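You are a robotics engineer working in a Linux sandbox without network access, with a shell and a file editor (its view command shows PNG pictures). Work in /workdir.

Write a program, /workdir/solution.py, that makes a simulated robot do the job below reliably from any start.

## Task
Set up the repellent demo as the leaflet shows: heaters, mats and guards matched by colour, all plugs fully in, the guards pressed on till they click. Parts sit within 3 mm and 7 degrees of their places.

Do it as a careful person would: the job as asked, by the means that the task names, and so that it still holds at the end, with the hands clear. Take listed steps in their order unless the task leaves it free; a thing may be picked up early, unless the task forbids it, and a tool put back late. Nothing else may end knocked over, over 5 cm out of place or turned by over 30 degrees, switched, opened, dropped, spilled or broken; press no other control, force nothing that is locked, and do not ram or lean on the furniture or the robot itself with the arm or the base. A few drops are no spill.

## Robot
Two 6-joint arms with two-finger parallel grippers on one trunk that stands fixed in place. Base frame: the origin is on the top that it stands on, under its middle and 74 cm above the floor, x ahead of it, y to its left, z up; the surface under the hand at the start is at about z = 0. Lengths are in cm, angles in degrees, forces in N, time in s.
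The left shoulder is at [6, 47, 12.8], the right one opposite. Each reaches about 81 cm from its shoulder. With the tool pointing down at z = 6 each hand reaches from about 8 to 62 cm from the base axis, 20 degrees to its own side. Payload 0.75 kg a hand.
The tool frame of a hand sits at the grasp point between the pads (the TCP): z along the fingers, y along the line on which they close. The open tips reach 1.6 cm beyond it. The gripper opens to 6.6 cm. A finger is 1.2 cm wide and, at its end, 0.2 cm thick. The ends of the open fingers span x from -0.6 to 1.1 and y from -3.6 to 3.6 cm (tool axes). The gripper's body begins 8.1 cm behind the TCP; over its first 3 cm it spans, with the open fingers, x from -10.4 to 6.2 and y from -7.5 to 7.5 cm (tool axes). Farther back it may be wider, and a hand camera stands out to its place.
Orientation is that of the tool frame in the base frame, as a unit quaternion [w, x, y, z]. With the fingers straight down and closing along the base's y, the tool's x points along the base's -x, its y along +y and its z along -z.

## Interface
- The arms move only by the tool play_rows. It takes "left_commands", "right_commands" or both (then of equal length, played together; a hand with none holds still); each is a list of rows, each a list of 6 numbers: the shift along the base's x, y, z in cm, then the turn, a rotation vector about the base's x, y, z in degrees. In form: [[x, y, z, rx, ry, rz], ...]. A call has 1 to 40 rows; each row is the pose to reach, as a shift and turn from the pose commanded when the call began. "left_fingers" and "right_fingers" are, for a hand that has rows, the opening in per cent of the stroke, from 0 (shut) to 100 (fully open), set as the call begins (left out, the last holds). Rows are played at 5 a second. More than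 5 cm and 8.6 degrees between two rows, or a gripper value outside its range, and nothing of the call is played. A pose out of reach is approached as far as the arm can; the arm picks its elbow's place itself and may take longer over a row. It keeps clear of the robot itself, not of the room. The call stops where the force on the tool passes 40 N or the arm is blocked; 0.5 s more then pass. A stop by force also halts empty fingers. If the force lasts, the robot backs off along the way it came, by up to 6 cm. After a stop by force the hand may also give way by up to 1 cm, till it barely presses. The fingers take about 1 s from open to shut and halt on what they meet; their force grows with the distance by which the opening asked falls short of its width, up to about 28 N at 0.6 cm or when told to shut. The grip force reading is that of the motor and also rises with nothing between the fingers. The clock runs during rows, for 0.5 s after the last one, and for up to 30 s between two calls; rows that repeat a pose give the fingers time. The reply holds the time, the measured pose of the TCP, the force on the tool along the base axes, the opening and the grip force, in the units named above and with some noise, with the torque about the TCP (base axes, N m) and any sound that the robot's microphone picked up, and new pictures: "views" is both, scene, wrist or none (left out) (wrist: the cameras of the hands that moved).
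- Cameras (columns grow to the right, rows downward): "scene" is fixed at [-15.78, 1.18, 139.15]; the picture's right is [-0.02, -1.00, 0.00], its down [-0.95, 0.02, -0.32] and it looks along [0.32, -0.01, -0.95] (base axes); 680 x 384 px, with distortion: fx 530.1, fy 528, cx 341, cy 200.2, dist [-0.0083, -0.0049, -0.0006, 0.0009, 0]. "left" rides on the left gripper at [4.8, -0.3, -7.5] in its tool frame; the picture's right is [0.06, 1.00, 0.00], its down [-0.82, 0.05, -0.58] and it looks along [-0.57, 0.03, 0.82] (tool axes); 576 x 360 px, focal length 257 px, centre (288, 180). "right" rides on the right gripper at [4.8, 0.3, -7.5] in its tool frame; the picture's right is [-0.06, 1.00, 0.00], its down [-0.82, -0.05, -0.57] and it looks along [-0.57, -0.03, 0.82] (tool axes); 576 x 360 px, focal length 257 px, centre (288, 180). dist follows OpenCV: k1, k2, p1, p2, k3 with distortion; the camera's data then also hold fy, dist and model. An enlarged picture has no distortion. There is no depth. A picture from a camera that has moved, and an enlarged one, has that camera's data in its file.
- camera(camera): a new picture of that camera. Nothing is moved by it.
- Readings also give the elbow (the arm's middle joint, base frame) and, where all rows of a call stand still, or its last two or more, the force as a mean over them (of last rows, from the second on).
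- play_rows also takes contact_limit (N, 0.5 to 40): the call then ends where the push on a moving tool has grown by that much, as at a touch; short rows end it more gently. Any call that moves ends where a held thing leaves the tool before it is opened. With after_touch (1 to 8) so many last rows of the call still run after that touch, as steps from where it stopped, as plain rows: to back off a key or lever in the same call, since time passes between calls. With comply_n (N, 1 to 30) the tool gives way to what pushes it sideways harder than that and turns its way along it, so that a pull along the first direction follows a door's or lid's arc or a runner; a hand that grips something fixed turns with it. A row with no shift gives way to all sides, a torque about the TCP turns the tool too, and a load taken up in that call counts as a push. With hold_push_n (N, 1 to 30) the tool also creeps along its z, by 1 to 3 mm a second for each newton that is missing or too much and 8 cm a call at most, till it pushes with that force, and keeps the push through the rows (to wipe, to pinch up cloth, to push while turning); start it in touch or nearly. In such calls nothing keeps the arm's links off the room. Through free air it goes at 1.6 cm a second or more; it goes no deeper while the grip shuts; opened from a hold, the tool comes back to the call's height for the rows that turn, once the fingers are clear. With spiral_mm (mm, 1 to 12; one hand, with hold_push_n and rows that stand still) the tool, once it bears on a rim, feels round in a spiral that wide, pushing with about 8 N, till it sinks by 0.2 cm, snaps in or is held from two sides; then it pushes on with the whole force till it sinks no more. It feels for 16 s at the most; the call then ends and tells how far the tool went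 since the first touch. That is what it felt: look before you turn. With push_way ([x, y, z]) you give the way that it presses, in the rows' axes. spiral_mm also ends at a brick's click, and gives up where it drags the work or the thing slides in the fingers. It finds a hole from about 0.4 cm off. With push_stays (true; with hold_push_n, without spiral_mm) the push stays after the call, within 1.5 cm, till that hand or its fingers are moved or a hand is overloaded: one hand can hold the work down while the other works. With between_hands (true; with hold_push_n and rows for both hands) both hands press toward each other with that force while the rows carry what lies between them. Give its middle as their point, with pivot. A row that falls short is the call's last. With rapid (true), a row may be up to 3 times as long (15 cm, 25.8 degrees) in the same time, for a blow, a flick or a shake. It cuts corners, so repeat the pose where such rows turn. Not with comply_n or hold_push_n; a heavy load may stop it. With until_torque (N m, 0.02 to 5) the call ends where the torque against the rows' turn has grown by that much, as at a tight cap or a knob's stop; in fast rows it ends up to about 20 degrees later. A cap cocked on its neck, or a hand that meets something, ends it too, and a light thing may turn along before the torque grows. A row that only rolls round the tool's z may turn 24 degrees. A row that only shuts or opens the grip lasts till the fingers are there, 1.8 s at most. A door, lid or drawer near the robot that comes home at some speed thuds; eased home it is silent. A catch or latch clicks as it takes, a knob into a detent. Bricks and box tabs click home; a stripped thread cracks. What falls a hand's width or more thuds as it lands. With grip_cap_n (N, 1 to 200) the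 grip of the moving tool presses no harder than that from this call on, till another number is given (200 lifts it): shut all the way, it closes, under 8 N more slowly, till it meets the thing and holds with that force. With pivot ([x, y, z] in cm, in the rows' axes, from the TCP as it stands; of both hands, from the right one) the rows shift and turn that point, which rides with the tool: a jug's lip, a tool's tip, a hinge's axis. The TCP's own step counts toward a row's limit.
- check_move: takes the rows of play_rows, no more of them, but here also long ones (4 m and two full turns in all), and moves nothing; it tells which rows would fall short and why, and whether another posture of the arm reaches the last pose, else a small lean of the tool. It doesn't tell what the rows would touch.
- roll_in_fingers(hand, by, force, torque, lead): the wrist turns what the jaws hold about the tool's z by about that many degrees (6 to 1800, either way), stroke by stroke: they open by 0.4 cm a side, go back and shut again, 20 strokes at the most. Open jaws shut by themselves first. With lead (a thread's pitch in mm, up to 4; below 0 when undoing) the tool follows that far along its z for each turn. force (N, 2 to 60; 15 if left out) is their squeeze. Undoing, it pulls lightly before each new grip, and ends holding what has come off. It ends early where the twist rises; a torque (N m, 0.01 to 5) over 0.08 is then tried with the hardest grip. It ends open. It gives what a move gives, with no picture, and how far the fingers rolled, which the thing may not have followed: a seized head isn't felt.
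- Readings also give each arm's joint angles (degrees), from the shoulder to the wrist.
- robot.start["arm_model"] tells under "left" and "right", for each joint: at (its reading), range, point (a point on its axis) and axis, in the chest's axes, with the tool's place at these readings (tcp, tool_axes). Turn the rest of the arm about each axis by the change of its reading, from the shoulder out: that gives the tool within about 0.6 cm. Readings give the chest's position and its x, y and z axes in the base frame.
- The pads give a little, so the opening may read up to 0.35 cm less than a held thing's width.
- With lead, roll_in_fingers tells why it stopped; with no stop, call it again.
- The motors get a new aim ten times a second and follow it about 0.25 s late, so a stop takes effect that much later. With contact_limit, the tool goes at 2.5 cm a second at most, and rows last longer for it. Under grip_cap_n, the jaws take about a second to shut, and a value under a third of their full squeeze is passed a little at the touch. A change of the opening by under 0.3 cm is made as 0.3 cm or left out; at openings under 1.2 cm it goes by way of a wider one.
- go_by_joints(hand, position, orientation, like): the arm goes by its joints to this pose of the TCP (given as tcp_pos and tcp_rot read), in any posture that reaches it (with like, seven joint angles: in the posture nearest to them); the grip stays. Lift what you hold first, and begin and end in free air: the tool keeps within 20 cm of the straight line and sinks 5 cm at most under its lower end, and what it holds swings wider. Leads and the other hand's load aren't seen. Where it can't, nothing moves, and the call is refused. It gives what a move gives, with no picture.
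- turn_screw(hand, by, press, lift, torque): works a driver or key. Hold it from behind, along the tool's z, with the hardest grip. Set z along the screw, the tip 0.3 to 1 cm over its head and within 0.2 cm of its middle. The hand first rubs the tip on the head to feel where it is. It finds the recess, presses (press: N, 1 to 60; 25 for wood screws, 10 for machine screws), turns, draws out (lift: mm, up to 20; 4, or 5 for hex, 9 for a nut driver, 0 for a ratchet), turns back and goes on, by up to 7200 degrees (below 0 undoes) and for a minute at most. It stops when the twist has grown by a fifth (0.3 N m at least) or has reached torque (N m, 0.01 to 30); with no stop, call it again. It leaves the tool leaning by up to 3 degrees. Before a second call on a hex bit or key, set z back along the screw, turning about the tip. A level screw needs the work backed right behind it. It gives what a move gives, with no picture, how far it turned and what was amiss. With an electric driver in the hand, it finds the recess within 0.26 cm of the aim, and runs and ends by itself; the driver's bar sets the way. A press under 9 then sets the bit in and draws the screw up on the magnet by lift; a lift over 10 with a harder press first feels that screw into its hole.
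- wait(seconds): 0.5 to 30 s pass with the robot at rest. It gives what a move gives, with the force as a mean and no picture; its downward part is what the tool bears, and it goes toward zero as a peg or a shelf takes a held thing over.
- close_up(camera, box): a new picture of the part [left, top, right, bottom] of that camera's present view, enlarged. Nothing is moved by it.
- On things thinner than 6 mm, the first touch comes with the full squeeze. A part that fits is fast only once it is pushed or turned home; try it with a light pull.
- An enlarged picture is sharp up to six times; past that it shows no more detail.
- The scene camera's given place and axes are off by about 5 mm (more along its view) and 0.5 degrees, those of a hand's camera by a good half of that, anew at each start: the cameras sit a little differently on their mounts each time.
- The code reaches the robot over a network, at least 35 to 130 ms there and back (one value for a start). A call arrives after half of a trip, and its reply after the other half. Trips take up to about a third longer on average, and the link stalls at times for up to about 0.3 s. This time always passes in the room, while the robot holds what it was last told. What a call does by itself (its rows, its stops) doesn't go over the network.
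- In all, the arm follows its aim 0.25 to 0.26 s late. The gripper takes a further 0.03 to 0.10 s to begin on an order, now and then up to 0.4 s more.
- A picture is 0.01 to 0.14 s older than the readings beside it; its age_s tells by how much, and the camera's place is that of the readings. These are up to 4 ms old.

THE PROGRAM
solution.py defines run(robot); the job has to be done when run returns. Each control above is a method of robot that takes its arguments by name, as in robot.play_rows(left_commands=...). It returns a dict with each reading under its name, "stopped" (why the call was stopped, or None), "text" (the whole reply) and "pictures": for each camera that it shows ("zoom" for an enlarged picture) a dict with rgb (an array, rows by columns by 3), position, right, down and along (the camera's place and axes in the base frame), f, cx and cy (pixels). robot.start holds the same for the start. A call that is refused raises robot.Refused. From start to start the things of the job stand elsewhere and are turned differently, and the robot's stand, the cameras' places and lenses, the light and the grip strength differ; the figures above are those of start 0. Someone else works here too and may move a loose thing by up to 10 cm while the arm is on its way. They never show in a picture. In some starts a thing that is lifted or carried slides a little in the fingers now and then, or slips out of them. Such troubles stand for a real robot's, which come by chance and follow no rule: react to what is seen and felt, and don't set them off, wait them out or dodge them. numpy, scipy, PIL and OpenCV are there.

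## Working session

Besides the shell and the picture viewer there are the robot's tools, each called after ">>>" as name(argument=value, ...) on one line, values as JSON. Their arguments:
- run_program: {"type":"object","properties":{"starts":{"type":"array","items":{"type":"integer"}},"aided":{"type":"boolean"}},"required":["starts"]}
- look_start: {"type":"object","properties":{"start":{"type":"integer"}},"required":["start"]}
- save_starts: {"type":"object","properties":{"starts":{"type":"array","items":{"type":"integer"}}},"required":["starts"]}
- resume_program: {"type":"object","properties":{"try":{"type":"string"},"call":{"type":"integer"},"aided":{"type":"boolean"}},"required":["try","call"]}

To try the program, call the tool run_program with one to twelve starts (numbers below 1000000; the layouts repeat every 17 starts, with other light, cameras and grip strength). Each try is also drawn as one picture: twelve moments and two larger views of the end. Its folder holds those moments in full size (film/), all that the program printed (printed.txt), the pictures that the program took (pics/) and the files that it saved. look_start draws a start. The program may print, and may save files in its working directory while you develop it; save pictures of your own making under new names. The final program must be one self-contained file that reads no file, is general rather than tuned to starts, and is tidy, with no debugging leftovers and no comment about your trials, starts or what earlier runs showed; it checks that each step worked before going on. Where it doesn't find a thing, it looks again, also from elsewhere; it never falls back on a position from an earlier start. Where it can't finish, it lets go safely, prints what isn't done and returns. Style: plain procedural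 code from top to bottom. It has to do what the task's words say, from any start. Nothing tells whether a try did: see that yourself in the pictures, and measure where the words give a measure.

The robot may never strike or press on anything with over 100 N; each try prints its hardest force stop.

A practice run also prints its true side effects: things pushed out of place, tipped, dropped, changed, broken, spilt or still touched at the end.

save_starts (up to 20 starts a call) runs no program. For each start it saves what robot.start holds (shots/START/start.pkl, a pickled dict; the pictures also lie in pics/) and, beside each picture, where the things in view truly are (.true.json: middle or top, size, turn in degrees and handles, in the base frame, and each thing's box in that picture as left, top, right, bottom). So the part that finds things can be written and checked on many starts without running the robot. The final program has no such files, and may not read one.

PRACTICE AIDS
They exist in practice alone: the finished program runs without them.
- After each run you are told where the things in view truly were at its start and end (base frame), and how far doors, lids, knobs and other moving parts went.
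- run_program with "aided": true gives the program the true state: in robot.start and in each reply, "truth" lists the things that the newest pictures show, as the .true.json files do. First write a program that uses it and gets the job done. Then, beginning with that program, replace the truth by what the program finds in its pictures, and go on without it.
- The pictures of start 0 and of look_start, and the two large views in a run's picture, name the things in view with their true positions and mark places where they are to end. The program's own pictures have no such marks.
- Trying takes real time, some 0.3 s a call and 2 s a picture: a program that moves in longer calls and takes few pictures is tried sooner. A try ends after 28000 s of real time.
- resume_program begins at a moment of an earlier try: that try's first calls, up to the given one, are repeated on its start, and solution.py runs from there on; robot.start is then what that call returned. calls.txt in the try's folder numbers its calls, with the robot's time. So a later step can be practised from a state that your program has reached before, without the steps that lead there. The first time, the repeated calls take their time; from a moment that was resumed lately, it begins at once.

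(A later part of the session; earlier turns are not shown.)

>>> run_program(starts=[103])

```text
start 103: the program ran to its end; ended at 1867 s after 1203 calls; force stops 0; side effects: none; picture: runs/040_start103/film.png
truly, at the start (base frame, cm): lemon repellent mat middle [31.3, -26.0, 3.3], turned -128.0 degrees; iris repellent mat middle [38.1, -17.4, 3.3], turned -128.0 degrees; rose repellent mat middle [34.7, -21.7, 3.3], turned -128.0 degrees; scent card middle [39.7, -25.6, 6.7], turned -128.0 degrees; lemon heater middle [20.0, 25.7, 2.2], turned 68.0 degrees; lemon guard middle [10.6, -10.8, 0.9], turned 145.0 degrees; iris heater middle [47.0, 43.8, 2.2], turned 68.0 degrees; iris guard middle [11.5, -27.9, 0.9], turned 102.0 degrees; rose heater middle [25.3, 50.4, 2.2], turned 82.0 degrees; rose guard middle [16.7, -5.3, 0.9], turned -170.0 degrees; socket cover middle [26.8, 12.3, 2.6], turned 97.0 degrees; plug holder middle [32.0, 40.0, 1.2], turned -90.0 degrees; mat holder middle [36.9, -23.5, 1.3], turned -128.0 degrees; leaflet middle [65.5, 9.2, 13.3], turned -98.0 degrees
truly, at the end (base frame, cm): scent card middle [38.2, 10.0, 7.1], turned -90.0 degrees; lemon heater middle [32.0, 21.7, 5.5], turned 90.0 degrees; lemon guard middle [32.0, 21.7, 9.1], turned 91.0 degrees; iris heater middle [32.0, 13.9, 5.5], turned 90.0 degrees; iris guard middle [32.0, 13.9, 9.1], turned -90.0 degrees; rose heater middle [32.0, -1.7, 5.5], turned -90.0 degrees; rose guard middle [32.0, -1.7, 9.1], turned 90.0 degrees; socket cover middle [32.0, 6.1, 4.4], turned 90.0 degrees; plug holder middle [32.0, 40.0, 1.2], turned -90.0 degrees
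Not in place: cover.
```

```bash
cd /workdir && wc -l src/* && ls runs | tail -5 && ls runs/040_start103 && cat runs/040_start103/printed.txt
```

```text
   93 src/00_head.py
   47 src/10_models.py
   72 src/15_things.py
  202 src/20_vision.py
   99 src/30_kin.py
  127 src/33_room.py
  150 src/35_move.py
  222 src/40_look.py
  355 src/45_find.py
  164 src/50_plan.py
  343 src/60_handle.py
   91 src/70_run.py
 1965 total
039_start85
039_start86
039_start87
039_start90
040_start103
calls.txt
film
film.png
pics
printed.txt
solution.py
Not in place: cover.
```

```bash
cd /workdir && cat src/70_run* && cat src/45_find*
```

```text
# ---------------------------------------------------------------- the job

def spare_place(hand):
    """A pose in which the held thing can be left."""
    arm = ARMS[hand]
    name, room = arm["load"], surroundings(hand, alone=True)
    poses = [arm["origin"]] + stops(name)
    prices = [strain(hand, T @ inv(arm["grip"]), arm["grasp"]["opening"], room, 3.5) for T in poses]
    return poses[np.argmin(prices)]


def back_off(hand):
    """Take a hand that is low, or that holds something, up and out of touch."""
    arm, tool = ARMS[hand], tool_pose(hand)
    if arm["load"] and not holding(hand):
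        STATE["things"][arm["load"]] = fallen(arm["load"], tool @ arm["grip"])
        arm["load"] = None
    if tool[2, 3] < 15 or arm["load"]:
        back = tool @ shift(z=-4)
        glide(hand, stand_off(hand, tool, [raised(tool, 4), back] if arm["load"] else [back, raised(tool, 4)]), 0.4)


def clear_hands(keep=()):
    """Put down whatever is held, unless it is of a kind to keep, and take the empty hands out of the way."""
    for hand in HANDS:
        back_off(hand)
    for hand, arm in ARMS.items():
        if arm["load"]:
            park(other_hand(hand))
            if kind_of(arm["load"]) in keep:
                return
            set_down(hand, spare_place(hand))
    for hand in HANDS:
        make_room(hand)


def attempt(step, *arguments):
    """Do a step, and after each mishap clear the hands and begin it anew; tells whether it was done."""
    STATE.update(heard="", failed=[])
    for count in range(7):
        STATE["tried"] = np.eye(4)
        try:
            if count:
                clear_hands(("mat", "card") if count != 3 else ())
            step(*arguments)
            return True
        except Exception as trouble:
            if not isinstance(trouble, (Trouble, STATE["robot"].Refused)): import traceback; print("BUG", traceback.format_exc())  #DBG
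            print(f"Trouble: {trouble}.")
            STATE["failed"].append(STATE["tried"])
    return False


def press_again():
    """Press once more on all fitted plugs, on a heater by way of its guard where it has one."""
    done = STATE["done"]
    for name in done:
        if kind_of(name) in CLICKING and (kind_of(name) != "heater" or name.replace("heater", "guard") not in done):
            attempt(press, name, STATE["things"][name])


def review():
    """Take a last look at the board from the front, and strike off what is not seen in its place."""
    things = STATE["things"]
    hand = HANDS[int(things["board"][1, 3] < 0)]
    choices = viewpoints(hand, apply(things["board"], 6 * Z), 36, (25, 40))
    choices.sort(key=lambda T: angle(apply(inv(things["board"]), view_from(hand, T)["pose"][:3, 3]), 4 * Z - 3 * Y))
    for view in look_from(hand, choices):
        others = [(MODELS[name], things[name]) for name in STATE["done"]]
        view["pose"] = things["board"] @ inv(place_board(view, things["board"], others=others)["pose"]) @ view["pose"]
        for name in list(STATE["done"]):
            found = fit(MODELS[name], things[name], [view], (0.1, 0.1, 0.1, 1, 1, 1), (4, 3), occluders(name))
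            print("  review", view["id"], name, round(found["share"], 2), round(unhidden(name, things[name], view), 2))  #DBG
            if unhidden(name, things[name], view) > 0.6 and found["share"] < 0.3:
                STATE["done"].remove(name)


def run(robot):
    set_up(robot)
    if attempt(calibrate) and attempt(survey):
        for name in STEPS:
            if not attempt(place, name):
                break
            if STATE["heard"].count("pop") > max(STATE["heard"].count("snap") - (kind_of(name) in CLICKING), 0):
                press_again()
    if attempt(clear_hands) and STATE["done"]:
        attempt(review)
    missing = [name for name in STEPS if name not in STATE["done"]]
    print("Not in place: " + ", ".join(missing) + "." if missing else "The demo is set up.")


# ---------------------------------------------------------------- finding the things

FURNITURE = ("leaflet", "plug holder", "mat holder")
FLIPS = (np.eye(4), turn(Z, 180), turn(X, 180), turn(Y, 180))
DIRECTIONS = np.array([d for d in itertools.product((-1, 0, 1), repeat=3) if any(d)], float)


def corners(b, grow=0.0):
    return b["middle"] + np.array(list(itertools.product((-1, 1), repeat=3))) * (b["half"] + grow)


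def outer_points(name):
    return np.vstack([corners(b) for b in MODELS[name]["boxes"]])


def skin(b):
    """Points on the faces of a box, and the area vector that each stands for."""
    half = b["half"] - 0.1 * b["radius"]
    counts = np.ceil((4 + 0.3 * half.max()) * half / half.max()).astype(int)
    points, areas = [], []
    for k, s in itertools.product(range(3), (-1, 1)):
        steps = [[s] if j == k else (np.arange(counts[j]) + 0.5) / counts[j] * 2 - 1 for j in range(3)]
        face = np.array(list(itertools.product(*steps))) * half + b["middle"]
        points += list(face)
        areas += [s * np.eye(3)[k] * 4 * half.prod() / half[k] / len(face)] * len(face)
    return np.array(points), np.array(areas)


def paint(mask, view, points):
    """Fill the outline of some points, unless they reach behind the camera."""
    if apply(inv(view["pose"]), points)[:, 2].min() > 1:
        cv2.fillConvexPoly(mask, cv2.convexHull(np.clip(project(view, points), -9000, 9000).astype(np.int32)), 1)


def evidence(view, name):
    """Where the view shows the thing's colour, with all left out that the robot and known things account for."""
    colour = MODELS[name]["boxes"][0]["colour"]
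    hidden = view["blind"].copy()
    for other, T in STATE["things"].items():
        for b in MODELS[other]["boxes"] if other != name else ():
            if b["colour"] == colour or other in ("leaflet", "card"):
                paint(hidden, view, apply(T, corners(b, 1.5 if other == "leaflet" else 0.3)))
        for p in MODELS[other]["patches"] if other == "board" else ():
            if p["colour"] == colour:
                paint(hidden, view, apply(T, corners({"middle": p["middle"], "half": np.r_[p["half"], 0]}, 0.3)))
    for x, y, z, radius in view["robot"]:
        paint(hidden, view, np.array([x, y, z]) + radius * unit(DIRECTIONS))
    own = view["maps"][COLOURS.index(colour)]
    if colour not in TINTS:
        plain = (1 - view["maps"][:len(TINTS)].max(0)) * (1 - hidden)
        light = cv2.medianBlur(view["light"], 3)
        light = light / np.percentile(np.r_[light[(plain > 0.9) & (light > 0.6)][::7], 1], 50 if name != "leaflet" else 30)
        ramp = ([1.12, 1.24], [0, 1]) if colour == "white" else ([0.2, 0.3, 0.62, 0.72], [0, 1, 1, 0])
        own = cv2.medianBlur((plain * np.interp(light, *ramp)).astype(np.float32), 3 if colour == "white" else 5)
    own = cv2.morphologyEx(own, cv2.MORPH_CLOSE, np.ones((21, 21) if name == "leaflet" else (7, 7)))
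    own = cv2.GaussianBlur(own * (1 - hidden), (0, 0), 0.7)
    return {**view, "own": own, "blind": hidden, "sums": cv2.integral(own)}


def overlap(name, poses, views):
    """For each pose of the thing: how well its outline and the colour's blotch cover one another, from 0 to 1."""
    body = MODELS[name]["boxes"][0]
    points, areas = skin(body)
    both, either, looks = np.zeros((3, len(poses)))
    for view in views:
        size = np.array(view["own"].shape[::-1])
        local = inv(view["pose"]) @ poses
        middle = local[:, :3, :3] @ body["middle"] + local[:, :3, 3]
        per_pixel = middle[:, 2:] / view["focal"]
        beyond = np.abs(middle[:, :2] + per_pixel * (view["centre"] - size / 2)) - per_pixel * size / 2
        index = np.flatnonzero((middle[:, 2] > 5) & (beyond.max(1) < 1.5 * body["half"].max()))
        at = points @ local[index, :3, :3].transpose(0, 2, 1) + local[index, None, :3, 3]
        depth = np.maximum(at[..., 2], 1)
        pixels = at[..., :2] / depth[..., None] * view["focal"] + view["centre"] + 0.5
        weight = np.maximum(-(areas @ local[index, :3, :3].transpose(0, 2, 1) * at).sum(2), 0) / depth ** 3 * view["focal"].prod()
        seen = weight * in_sight(view, pixels, 0)
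        u, v = np.clip(pixels, 0, size - 1).astype(int).transpose(2, 0, 1)
        around = middle[index, None] + (np.linalg.norm(body["half"]) + 0.7) * unit(DIRECTIONS)
        around = np.clip(around[..., :2] / np.maximum(around[..., 2:], 1) * view["focal"] + view["centre"], 0, size).astype(int)
        (u0, v0), (u1, v1) = around.min(1).T, around.max(1).T
        blotch = view["sums"][v1, u1] - view["sums"][v0, u1] - view["sums"][v1, u0] + view["sums"][v0, u0]
        common = np.minimum((seen * view["own"][v, u]).sum(1), blotch)
        share = seen.sum(1) / weight.sum(1)
        trust = share * (middle[index, 2] / view["focal"][0]) ** 1.5
        both[index] += trust * common
        either[index] += trust * (seen.sum(1) + blotch - common)
        looks[index] += share
    return both / (either + 1e-9) * looks / (looks + 0.7)


def blotches(name, views):
    """Places on the table where the views show about as much of the thing's colour as it has, those seen most often first."""
    body = MODELS[name]["boxes"][0]
    sides = np.sort(2 * body["half"])
    spots = []
    for view in views:
        _, _, stats, centres = cv2.connectedComponentsWithStats((view["own"] > 0.5).astype(np.uint8))
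        points = on_level(view, centres[1:], sides[1] / 2)
        area = stats[1:, 4] * (apply(inv(view["pose"]), points)[:, 2] / view["focal"][0]) ** 2
        spots += list(points[(area > 0.15 * sides[0] * sides[2]) & (area < 3 * sides[1] * sides[2])
                             & (np.abs(points[:, :2] - [33, 0]) < [40, 72]).all(1)])
    apart = []
    for spot in sorted(spots, key=lambda spot: -sum(np.linalg.norm(spot - other) < 2.5 for other in spots)):
        if all(np.linalg.norm(spot - other) > 1 + 0.1 * sides[2] for other in apart):
            apart.append(spot)
    return apart


def upended(ups, step=15):
    """All the ways to stand with one of the given own directions up."""
    tips = [turn(unit(np.cross(up, Z)) if angle(up, Z) < 179 else X, angle(up, Z)) for up in np.array(ups, float)]
    return [turn(Z, yaw) @ tip for tip in tips for yaw in range(0, 360, step)]


def attitudes(name):
    """The own directions that can point up while the thing rests on the table."""
    points = outer_points(name)
    hull = ConvexHull(points)
    areas = np.linalg.norm(np.cross(*(points[hull.simplices[:, k]] - points[hull.simplices[:, 0]] for k in (1, 2))), axis=1)
    return np.unique(-hull.equations[areas > 0.3, :3].round(3) + 0.0, axis=0)


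def resting(name, spots, turns):
    """Poses of a thing that touch the table, with its body's middle over one of the spots."""
    middle = MODELS[name]["boxes"][0]["middle"]
    turns = [R @ shift(*-middle) for R in turns]
    return [shift(x, y, -apply(R, outer_points(name))[:, 2].min()) @ R for R in turns for x, y, _ in spots]


def climb(name, views, poses, count, axes=Z):
    """The best of the poses, each shifted and turned about the given base axes till it covers the colour best."""
    body = MODELS[name]["boxes"][0]
    poses = np.array(poses).reshape(-1, 4, 4)
    score = overlap(name, poses, views)
    best = np.argsort(-score)[:count]
    poses, score = poses[best] @ shift(*body["middle"]), score[best]
    for spread in np.geomspace(1, 0.15, 10):
        tries = np.repeat(poses[:, None], 30, 1)
        tries[..., :3, 3] += RANDOM.normal(0, spread * (0.5 + 0.08 * body["half"].max()), (len(poses), 30, 3))
        tries[..., :3, :3] = Rotation.from_rotvec(RANDOM.normal(0, 0.12 * spread, (30, 3)) * axes).as_matrix() @ tries[..., :3, :3]
        lowest = (tries[..., 2, :3] @ (corners(body) - body["middle"]).T).min(-1) + tries[..., 2, 3]
        tries[..., 2, 3] += np.clip(lowest, *(0, 0) if name in FURNITURE else (-0.4, 9)) - lowest
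        scores = overlap(name, tries.reshape(-1, 4, 4) @ shift(*-body["middle"]), views).reshape(-1, 30)
        better = scores.max(1) > score
        poses[better], score = tries[better, scores[better].argmax(1)], np.maximum(score, scores.max(1))
    return [poses[k] @ shift(*-body["middle"]) for k in np.argsort(-score)]


def occluders(name):
    """The known things that may hide a part of this one."""
    return [(MODELS[other], T) for other, T in STATE["things"].items() if other not in (name, "unseen")]


def lay(name, T, views, slack, reaches=(10, 5, 3)):
    """Fit a thing's edges to the views; gives the pose and the share of the edges that each view bears out."""
    model, others = MODELS[name], occluders(name)
    views = [view for view in views if len(visible_edges(model, T, view)["index"]) > 12]
    found = fit(model, T, views, slack, reaches, others)
    each = [fit(model, found["pose"], [view], (0.3, 0.3, 0.3, 1, 1, 1), (4, 3), others) for view in views]
    return found["pose"], joint_share(each)


def distinct(name, poses, distance, degrees):
    """The poses without those that nearly repeat an earlier one."""
    middle, kept = shift(*MODELS[name]["boxes"][0]["middle"]), []
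    for T in poses:
        gaps = [gap(T @ middle @ flip, other @ middle) for other in kept for flip in FLIPS]
        if all(apart > distance or turned > degrees for apart, turned in gaps):
            kept.append(T)
    return kept


def seats(name):
    """Where the mat holder has a seat for this thing."""
    if "mat holder" not in STATE["things"]:
        return []
    slots = [shift(x, -2.8, 1.5) for x in (-5.5, 0, 5.5)] if name.endswith("mat") else [shift(0, 3.5, 0.4)] * (name == "card")
    return [STATE["things"]["mat holder"] @ flip @ slot for flip in FLIPS[:2] for slot in slots]


def sockets(name):
    """Where the board has a seat for this thing: its own place, and for a mat any free slot."""
    return (places(name) + (stops(name) if name.endswith("mat") else []))[::2]


def fallen(name, T):
    """The pose let down till the thing meets the table or another thing."""
    room, balls = surroundings("left", [name], alone=True), thing_balls(name)
    while clearances(placed(T, balls), room).min() > 0.1:
        T = raised(T, -0.1)
    return T


def possible(name, T):
    """Whether a thing can be in this pose: not sunk into the table, not in or under the leaflet, and a mat not on its long edge."""
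    if "leaflet" in STATE["things"]:
        along, behind, _ = apply(inv(STATE["things"]["leaflet"]) @ T, MODELS[name]["boxes"][0]["middle"])
        if abs(along) < MODELS["leaflet"]["boxes"][0]["half"][0] + 1.2 and behind > -1.2:
            return False
    return apply(T, outer_points(name))[:, 2].min() > -1.2 and not (name.endswith("mat") and abs(T[2, 0]) > 0.8)


def candidates(name, views):
    """The likeliest poses of a thing in views of the whole table, each with its merit, the best first."""
    shown = [evidence(view, name) for view in views]
    if name == "leaflet":
        spots = list(itertools.product(range(45, 80, 4), range(-32, 33, 4), [0]))
        turns = [turn(Z, yaw) @ turn(X, -28) for yaw in range(-130, -49, 10)]
    else:
        spots, turns = blotches(name, shown), upended([Z] if name in FURNITURE else [X, Y, Z])
    poses = distinct(name, climb(name, shown, resting(name, spots, turns), 20), 3, 180)[:3]
    if name == "plug holder":
        poses += [climb(name, shown, [T @ turn(Z, 90)], 1)[0] for T in poses[:1]]
    if name not in FURNITURE:
        poses += [climb(name, shown, resting(name, [spot], turns), 3)[0] for spot in spots[:1]]
        poses = [T for T in distinct(name, poses, 3, 180) if possible(name, T) or name.endswith("mat")]
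    seated = np.array(seats(name)).reshape(-1, 4, 4)
    if overlap(name, seated, shown).max(initial=0) > 0.2:
        poses = [seated[overlap(name, seated, shown).argmax()]]
    standing = name in FURNITURE or (name == "card" and len(poses) == 1 and poses[0][2, 2] > 0.98)
    laid = [lay(name, T, views, (1, 1, 0.02, 0.1, 0.1, 8) if standing else (0.5, 0.5, 0.5, 4, 4, 4)) for T in poses]
    return sorted([(share * overlap(name, T[None], shown)[0] ** 0.5, T) for T, share in laid], key=lambda item: -item[0])


def worth(found):
    """How convincing a fit is."""
    return found["share"] * found["count"] / (found["count"] + 15)


def closest_pose(name, views, guess):
    """The pose, in any attitude near a guess, that close views bear out best, and its share of edges."""
    model, others = MODELS[name], occluders(name)
    middle = shift(*model["boxes"][0]["middle"])
    shown, spot = [evidence(view, name) for view in views], [(guess @ middle)[:3, 3]]
    poses, slack = [guess], (1, 1, 0.3, 1, 1, 12)
    if name != "card":
        slack = (1, 1, 1, 12, 12, 12)
        slanted = [up for up in itertools.product(range(-2, 3), range(3), range(-2, 3)) if np.abs(up).max() == 2]
        for ups, count, axes in (([X], 3, Z), ([Y], 3, Z), ([Z], 4, Z), (slanted, 14, 1)):
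            poses += distinct(name, climb(name, shown, resting(name, spot, upended(ups)), 4 * count, axes), 1, 12)[:count]
        poses += [T @ middle @ FLIPS[2] @ inv(middle) for T in poses]
        lying = resting(name, spot, upended([up for up in attitudes(name) if up[0] > 0 or (up[0] == 0 and up[1] >= 0)], 20))
        lying = [fit(model, slide(model, T, views[0], 36, others), views[:1], (1, 1, 1, 5, 5, 5), (10, 4), others) for T in lying]
        poses += [found["pose"] for found in sorted(lying, key=worth)[-8:]]
    poses += [raised(seat, height) @ turn(Y, lean) for seat in sockets(name) if gap(seat, guess)[0] < 4
              for height in (0, 0.5, 1, 1.5, 2) for lean in (-14, 0, 14)]
    results = []
    for view in views:
        fits = [fit(model, slide(model, T, view, 12, others), [view], slack, (12, 6, 3), others) for T in poses]
        for found in sorted(fits, key=worth)[-5:]:
            each = [fit(model, slide(model, found["pose"], other, 14, others), [other], (0.4, 0.4, 0.4, 2, 2, 2), (8, 5, 3), others)
                    for other in views]
            results.append((mean_pose([r["pose"] for r in each]), joint_share(each)))
    return max([result for result in results if possible(name, result[0])], key=lambda item: item[1], default=(guess, 0))


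def righted(name, T, views):
    """Of the poses that look alike, the one with a mat's or the card's top up and the card's print to the front."""
    middle = shift(*MODELS[name]["boxes"][0]["middle"])
    if name.endswith(("mat", "card")) and T[2, 2] < 0:
        T = T @ middle @ FLIPS[2] @ inv(middle)
    if name.endswith(("mat", "card")) and angle(T[:3, 2], Z) < 5:
        T = level(T @ middle, (T @ middle)[2, 3]) @ inv(middle)
        T = next((level(T, seat[2, 3]) for seat in seats(name) if gap(seat, T)[0] < 1.5), T)
    if name.endswith("mat"):
        T = raised(T, max(-apply(T, outer_points(name))[:, 2].min(), 0))
    if name == "card":
        face, vote = apply(T, list(itertools.product(np.linspace(-6.5, 6.5, 20), [0], np.linspace(5, 11, 12)))), 0
        for view in views:
            dark, bright = np.percentile(sample(view["light"], project(view, face)[None]), (30, 93))
            vote -= unit(apply(inv(T @ middle), view["pose"][:3, 3]))[1] ** 3 * np.clip(bright / dark - 1.9, -0.6, 0.6)
        T = T @ FLIPS[int(vote < 0)]
    return T


def mean_pose(poses):
    return poses[0] @ pose_of(np.mean([six_of(inv(poses[0]) @ T) for T in poses], 0))


def joint_share(fits):
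    """The share of the visible edges that were found, over several fits."""
    return sum(r["count"] for r in fits) / (sum(r["count"] / (r["share"] + 1e-6) for r in fits) + 8)


def unhidden(name, T, view):
    """The share of a thing's edges that neither the known things nor the fingers hide."""
    whole = visible_edges(MODELS[name], T, {**view, "blind": 0 * view["blind"]})
    return len(visible_edges(MODELS[name], T, view, occluders(name))["index"]) / (len(whole["index"]) + 1)


def inspect(name, guess):
    """Look at a thing closely from several sides; if it is there, gives the hand that looks at it."""
    body = MODELS[name]["boxes"][0]
    centre, radius = apply(guess, body["middle"]), np.linalg.norm(body["half"])
    hand = HANDS[int(centre[1] < 0)]
    make_room(hand)
    open_fingers(hand)
    choices = viewpoints(hand, centre, 22 + radius, (15, 35, 50), (-60, 0, 60))
    shown = [unhidden(name, guess, view_from(hand, T)) for T in choices]
    choices = [T for T, share in zip(choices, shown) if share > 0.6 * max(shown)]
    choices.sort(key=lambda T: np.abs(unit((view_from(hand, T)["pose"][:3, 3] - centre) @ guess[:3, :3])).min() < 0.3)
    views, share = [], 0
    while choices and len(views) < 4 and (len(views) < 2 or share < 0.72):
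        views += look_from(hand, choices, centre + (radius + 4) * unit(DIRECTIONS), 0)
        side = expected_view(hand)["pose"][:3, 3] - centre
        choices = [T for T in choices[1:] if angle(view_from(hand, T)["pose"][:3, 3] - centre, side) > 38]
        if len(views) > 1 or (views and not choices):
            pose, share = closest_pose(name, views, guess)
            print("  inspect", name, [view["id"] for view in views], round(share, 2), pose[:3, 3], "tilt", round(angle(pose[:3, 2], Z)))  #DBG
            if share < 0.3:
                break
    if share > 0.58:
        STATE["things"][name] = righted(name, pose, views)
        return hand
    return None


def survey():
    """Find the rough poses of all things that are not in their places yet."""
    things = STATE["things"]
    for hand in HANDS:
        make_room(hand)
    things["unseen"] = np.eye(4)
    views = overview()
    sets = [[f"{scent} {kind}" for kind in ("heater", "guard", "mat")] for scent in SCENTS]
    for name in set(things) - set(STATE["done"]) - {"board"}:
        del things[name]
    for group in (FURNITURE[:1], FURNITURE[1:], ["card"], *sets, ["cover"]):
        pending = [name for name in group if name not in STATE["done"]]
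        while pending:
            found = {name: candidates(name, views) for name in pending}
            name = max(pending, key=lambda name: found[name][0][0] if found[name] else 0)
            STATE["leads"][name] = [T for merit, T in found[name] if merit > 0.08]
            if found[name] and found[name][0][0] > (0.3 if name.endswith(("heater", "guard")) else 0.15):
                things[name] = found[name][0][1]
            pending.remove(name)
    for name in STEPS:
        if name not in things and STATE["leads"].get(name):
            inspect(name, STATE["leads"][name][0])


def locate(name):
    """Make sure of a thing's pose: where it was last seen, wherever a new survey shows it, or else in the board's seats."""
    things = STATE["things"]
    for surveys in range(3):
        if surveys:
            survey()
        guesses = [things[name]] if name in things else []
        for guess in guesses + STATE["leads"].pop(name, [])[len(guesses):] + sockets(name) * (surveys == 2):
            hand = inspect(name, guess)
            if hand:
                return hand
    raise Trouble(f"the {name} was not found")
```

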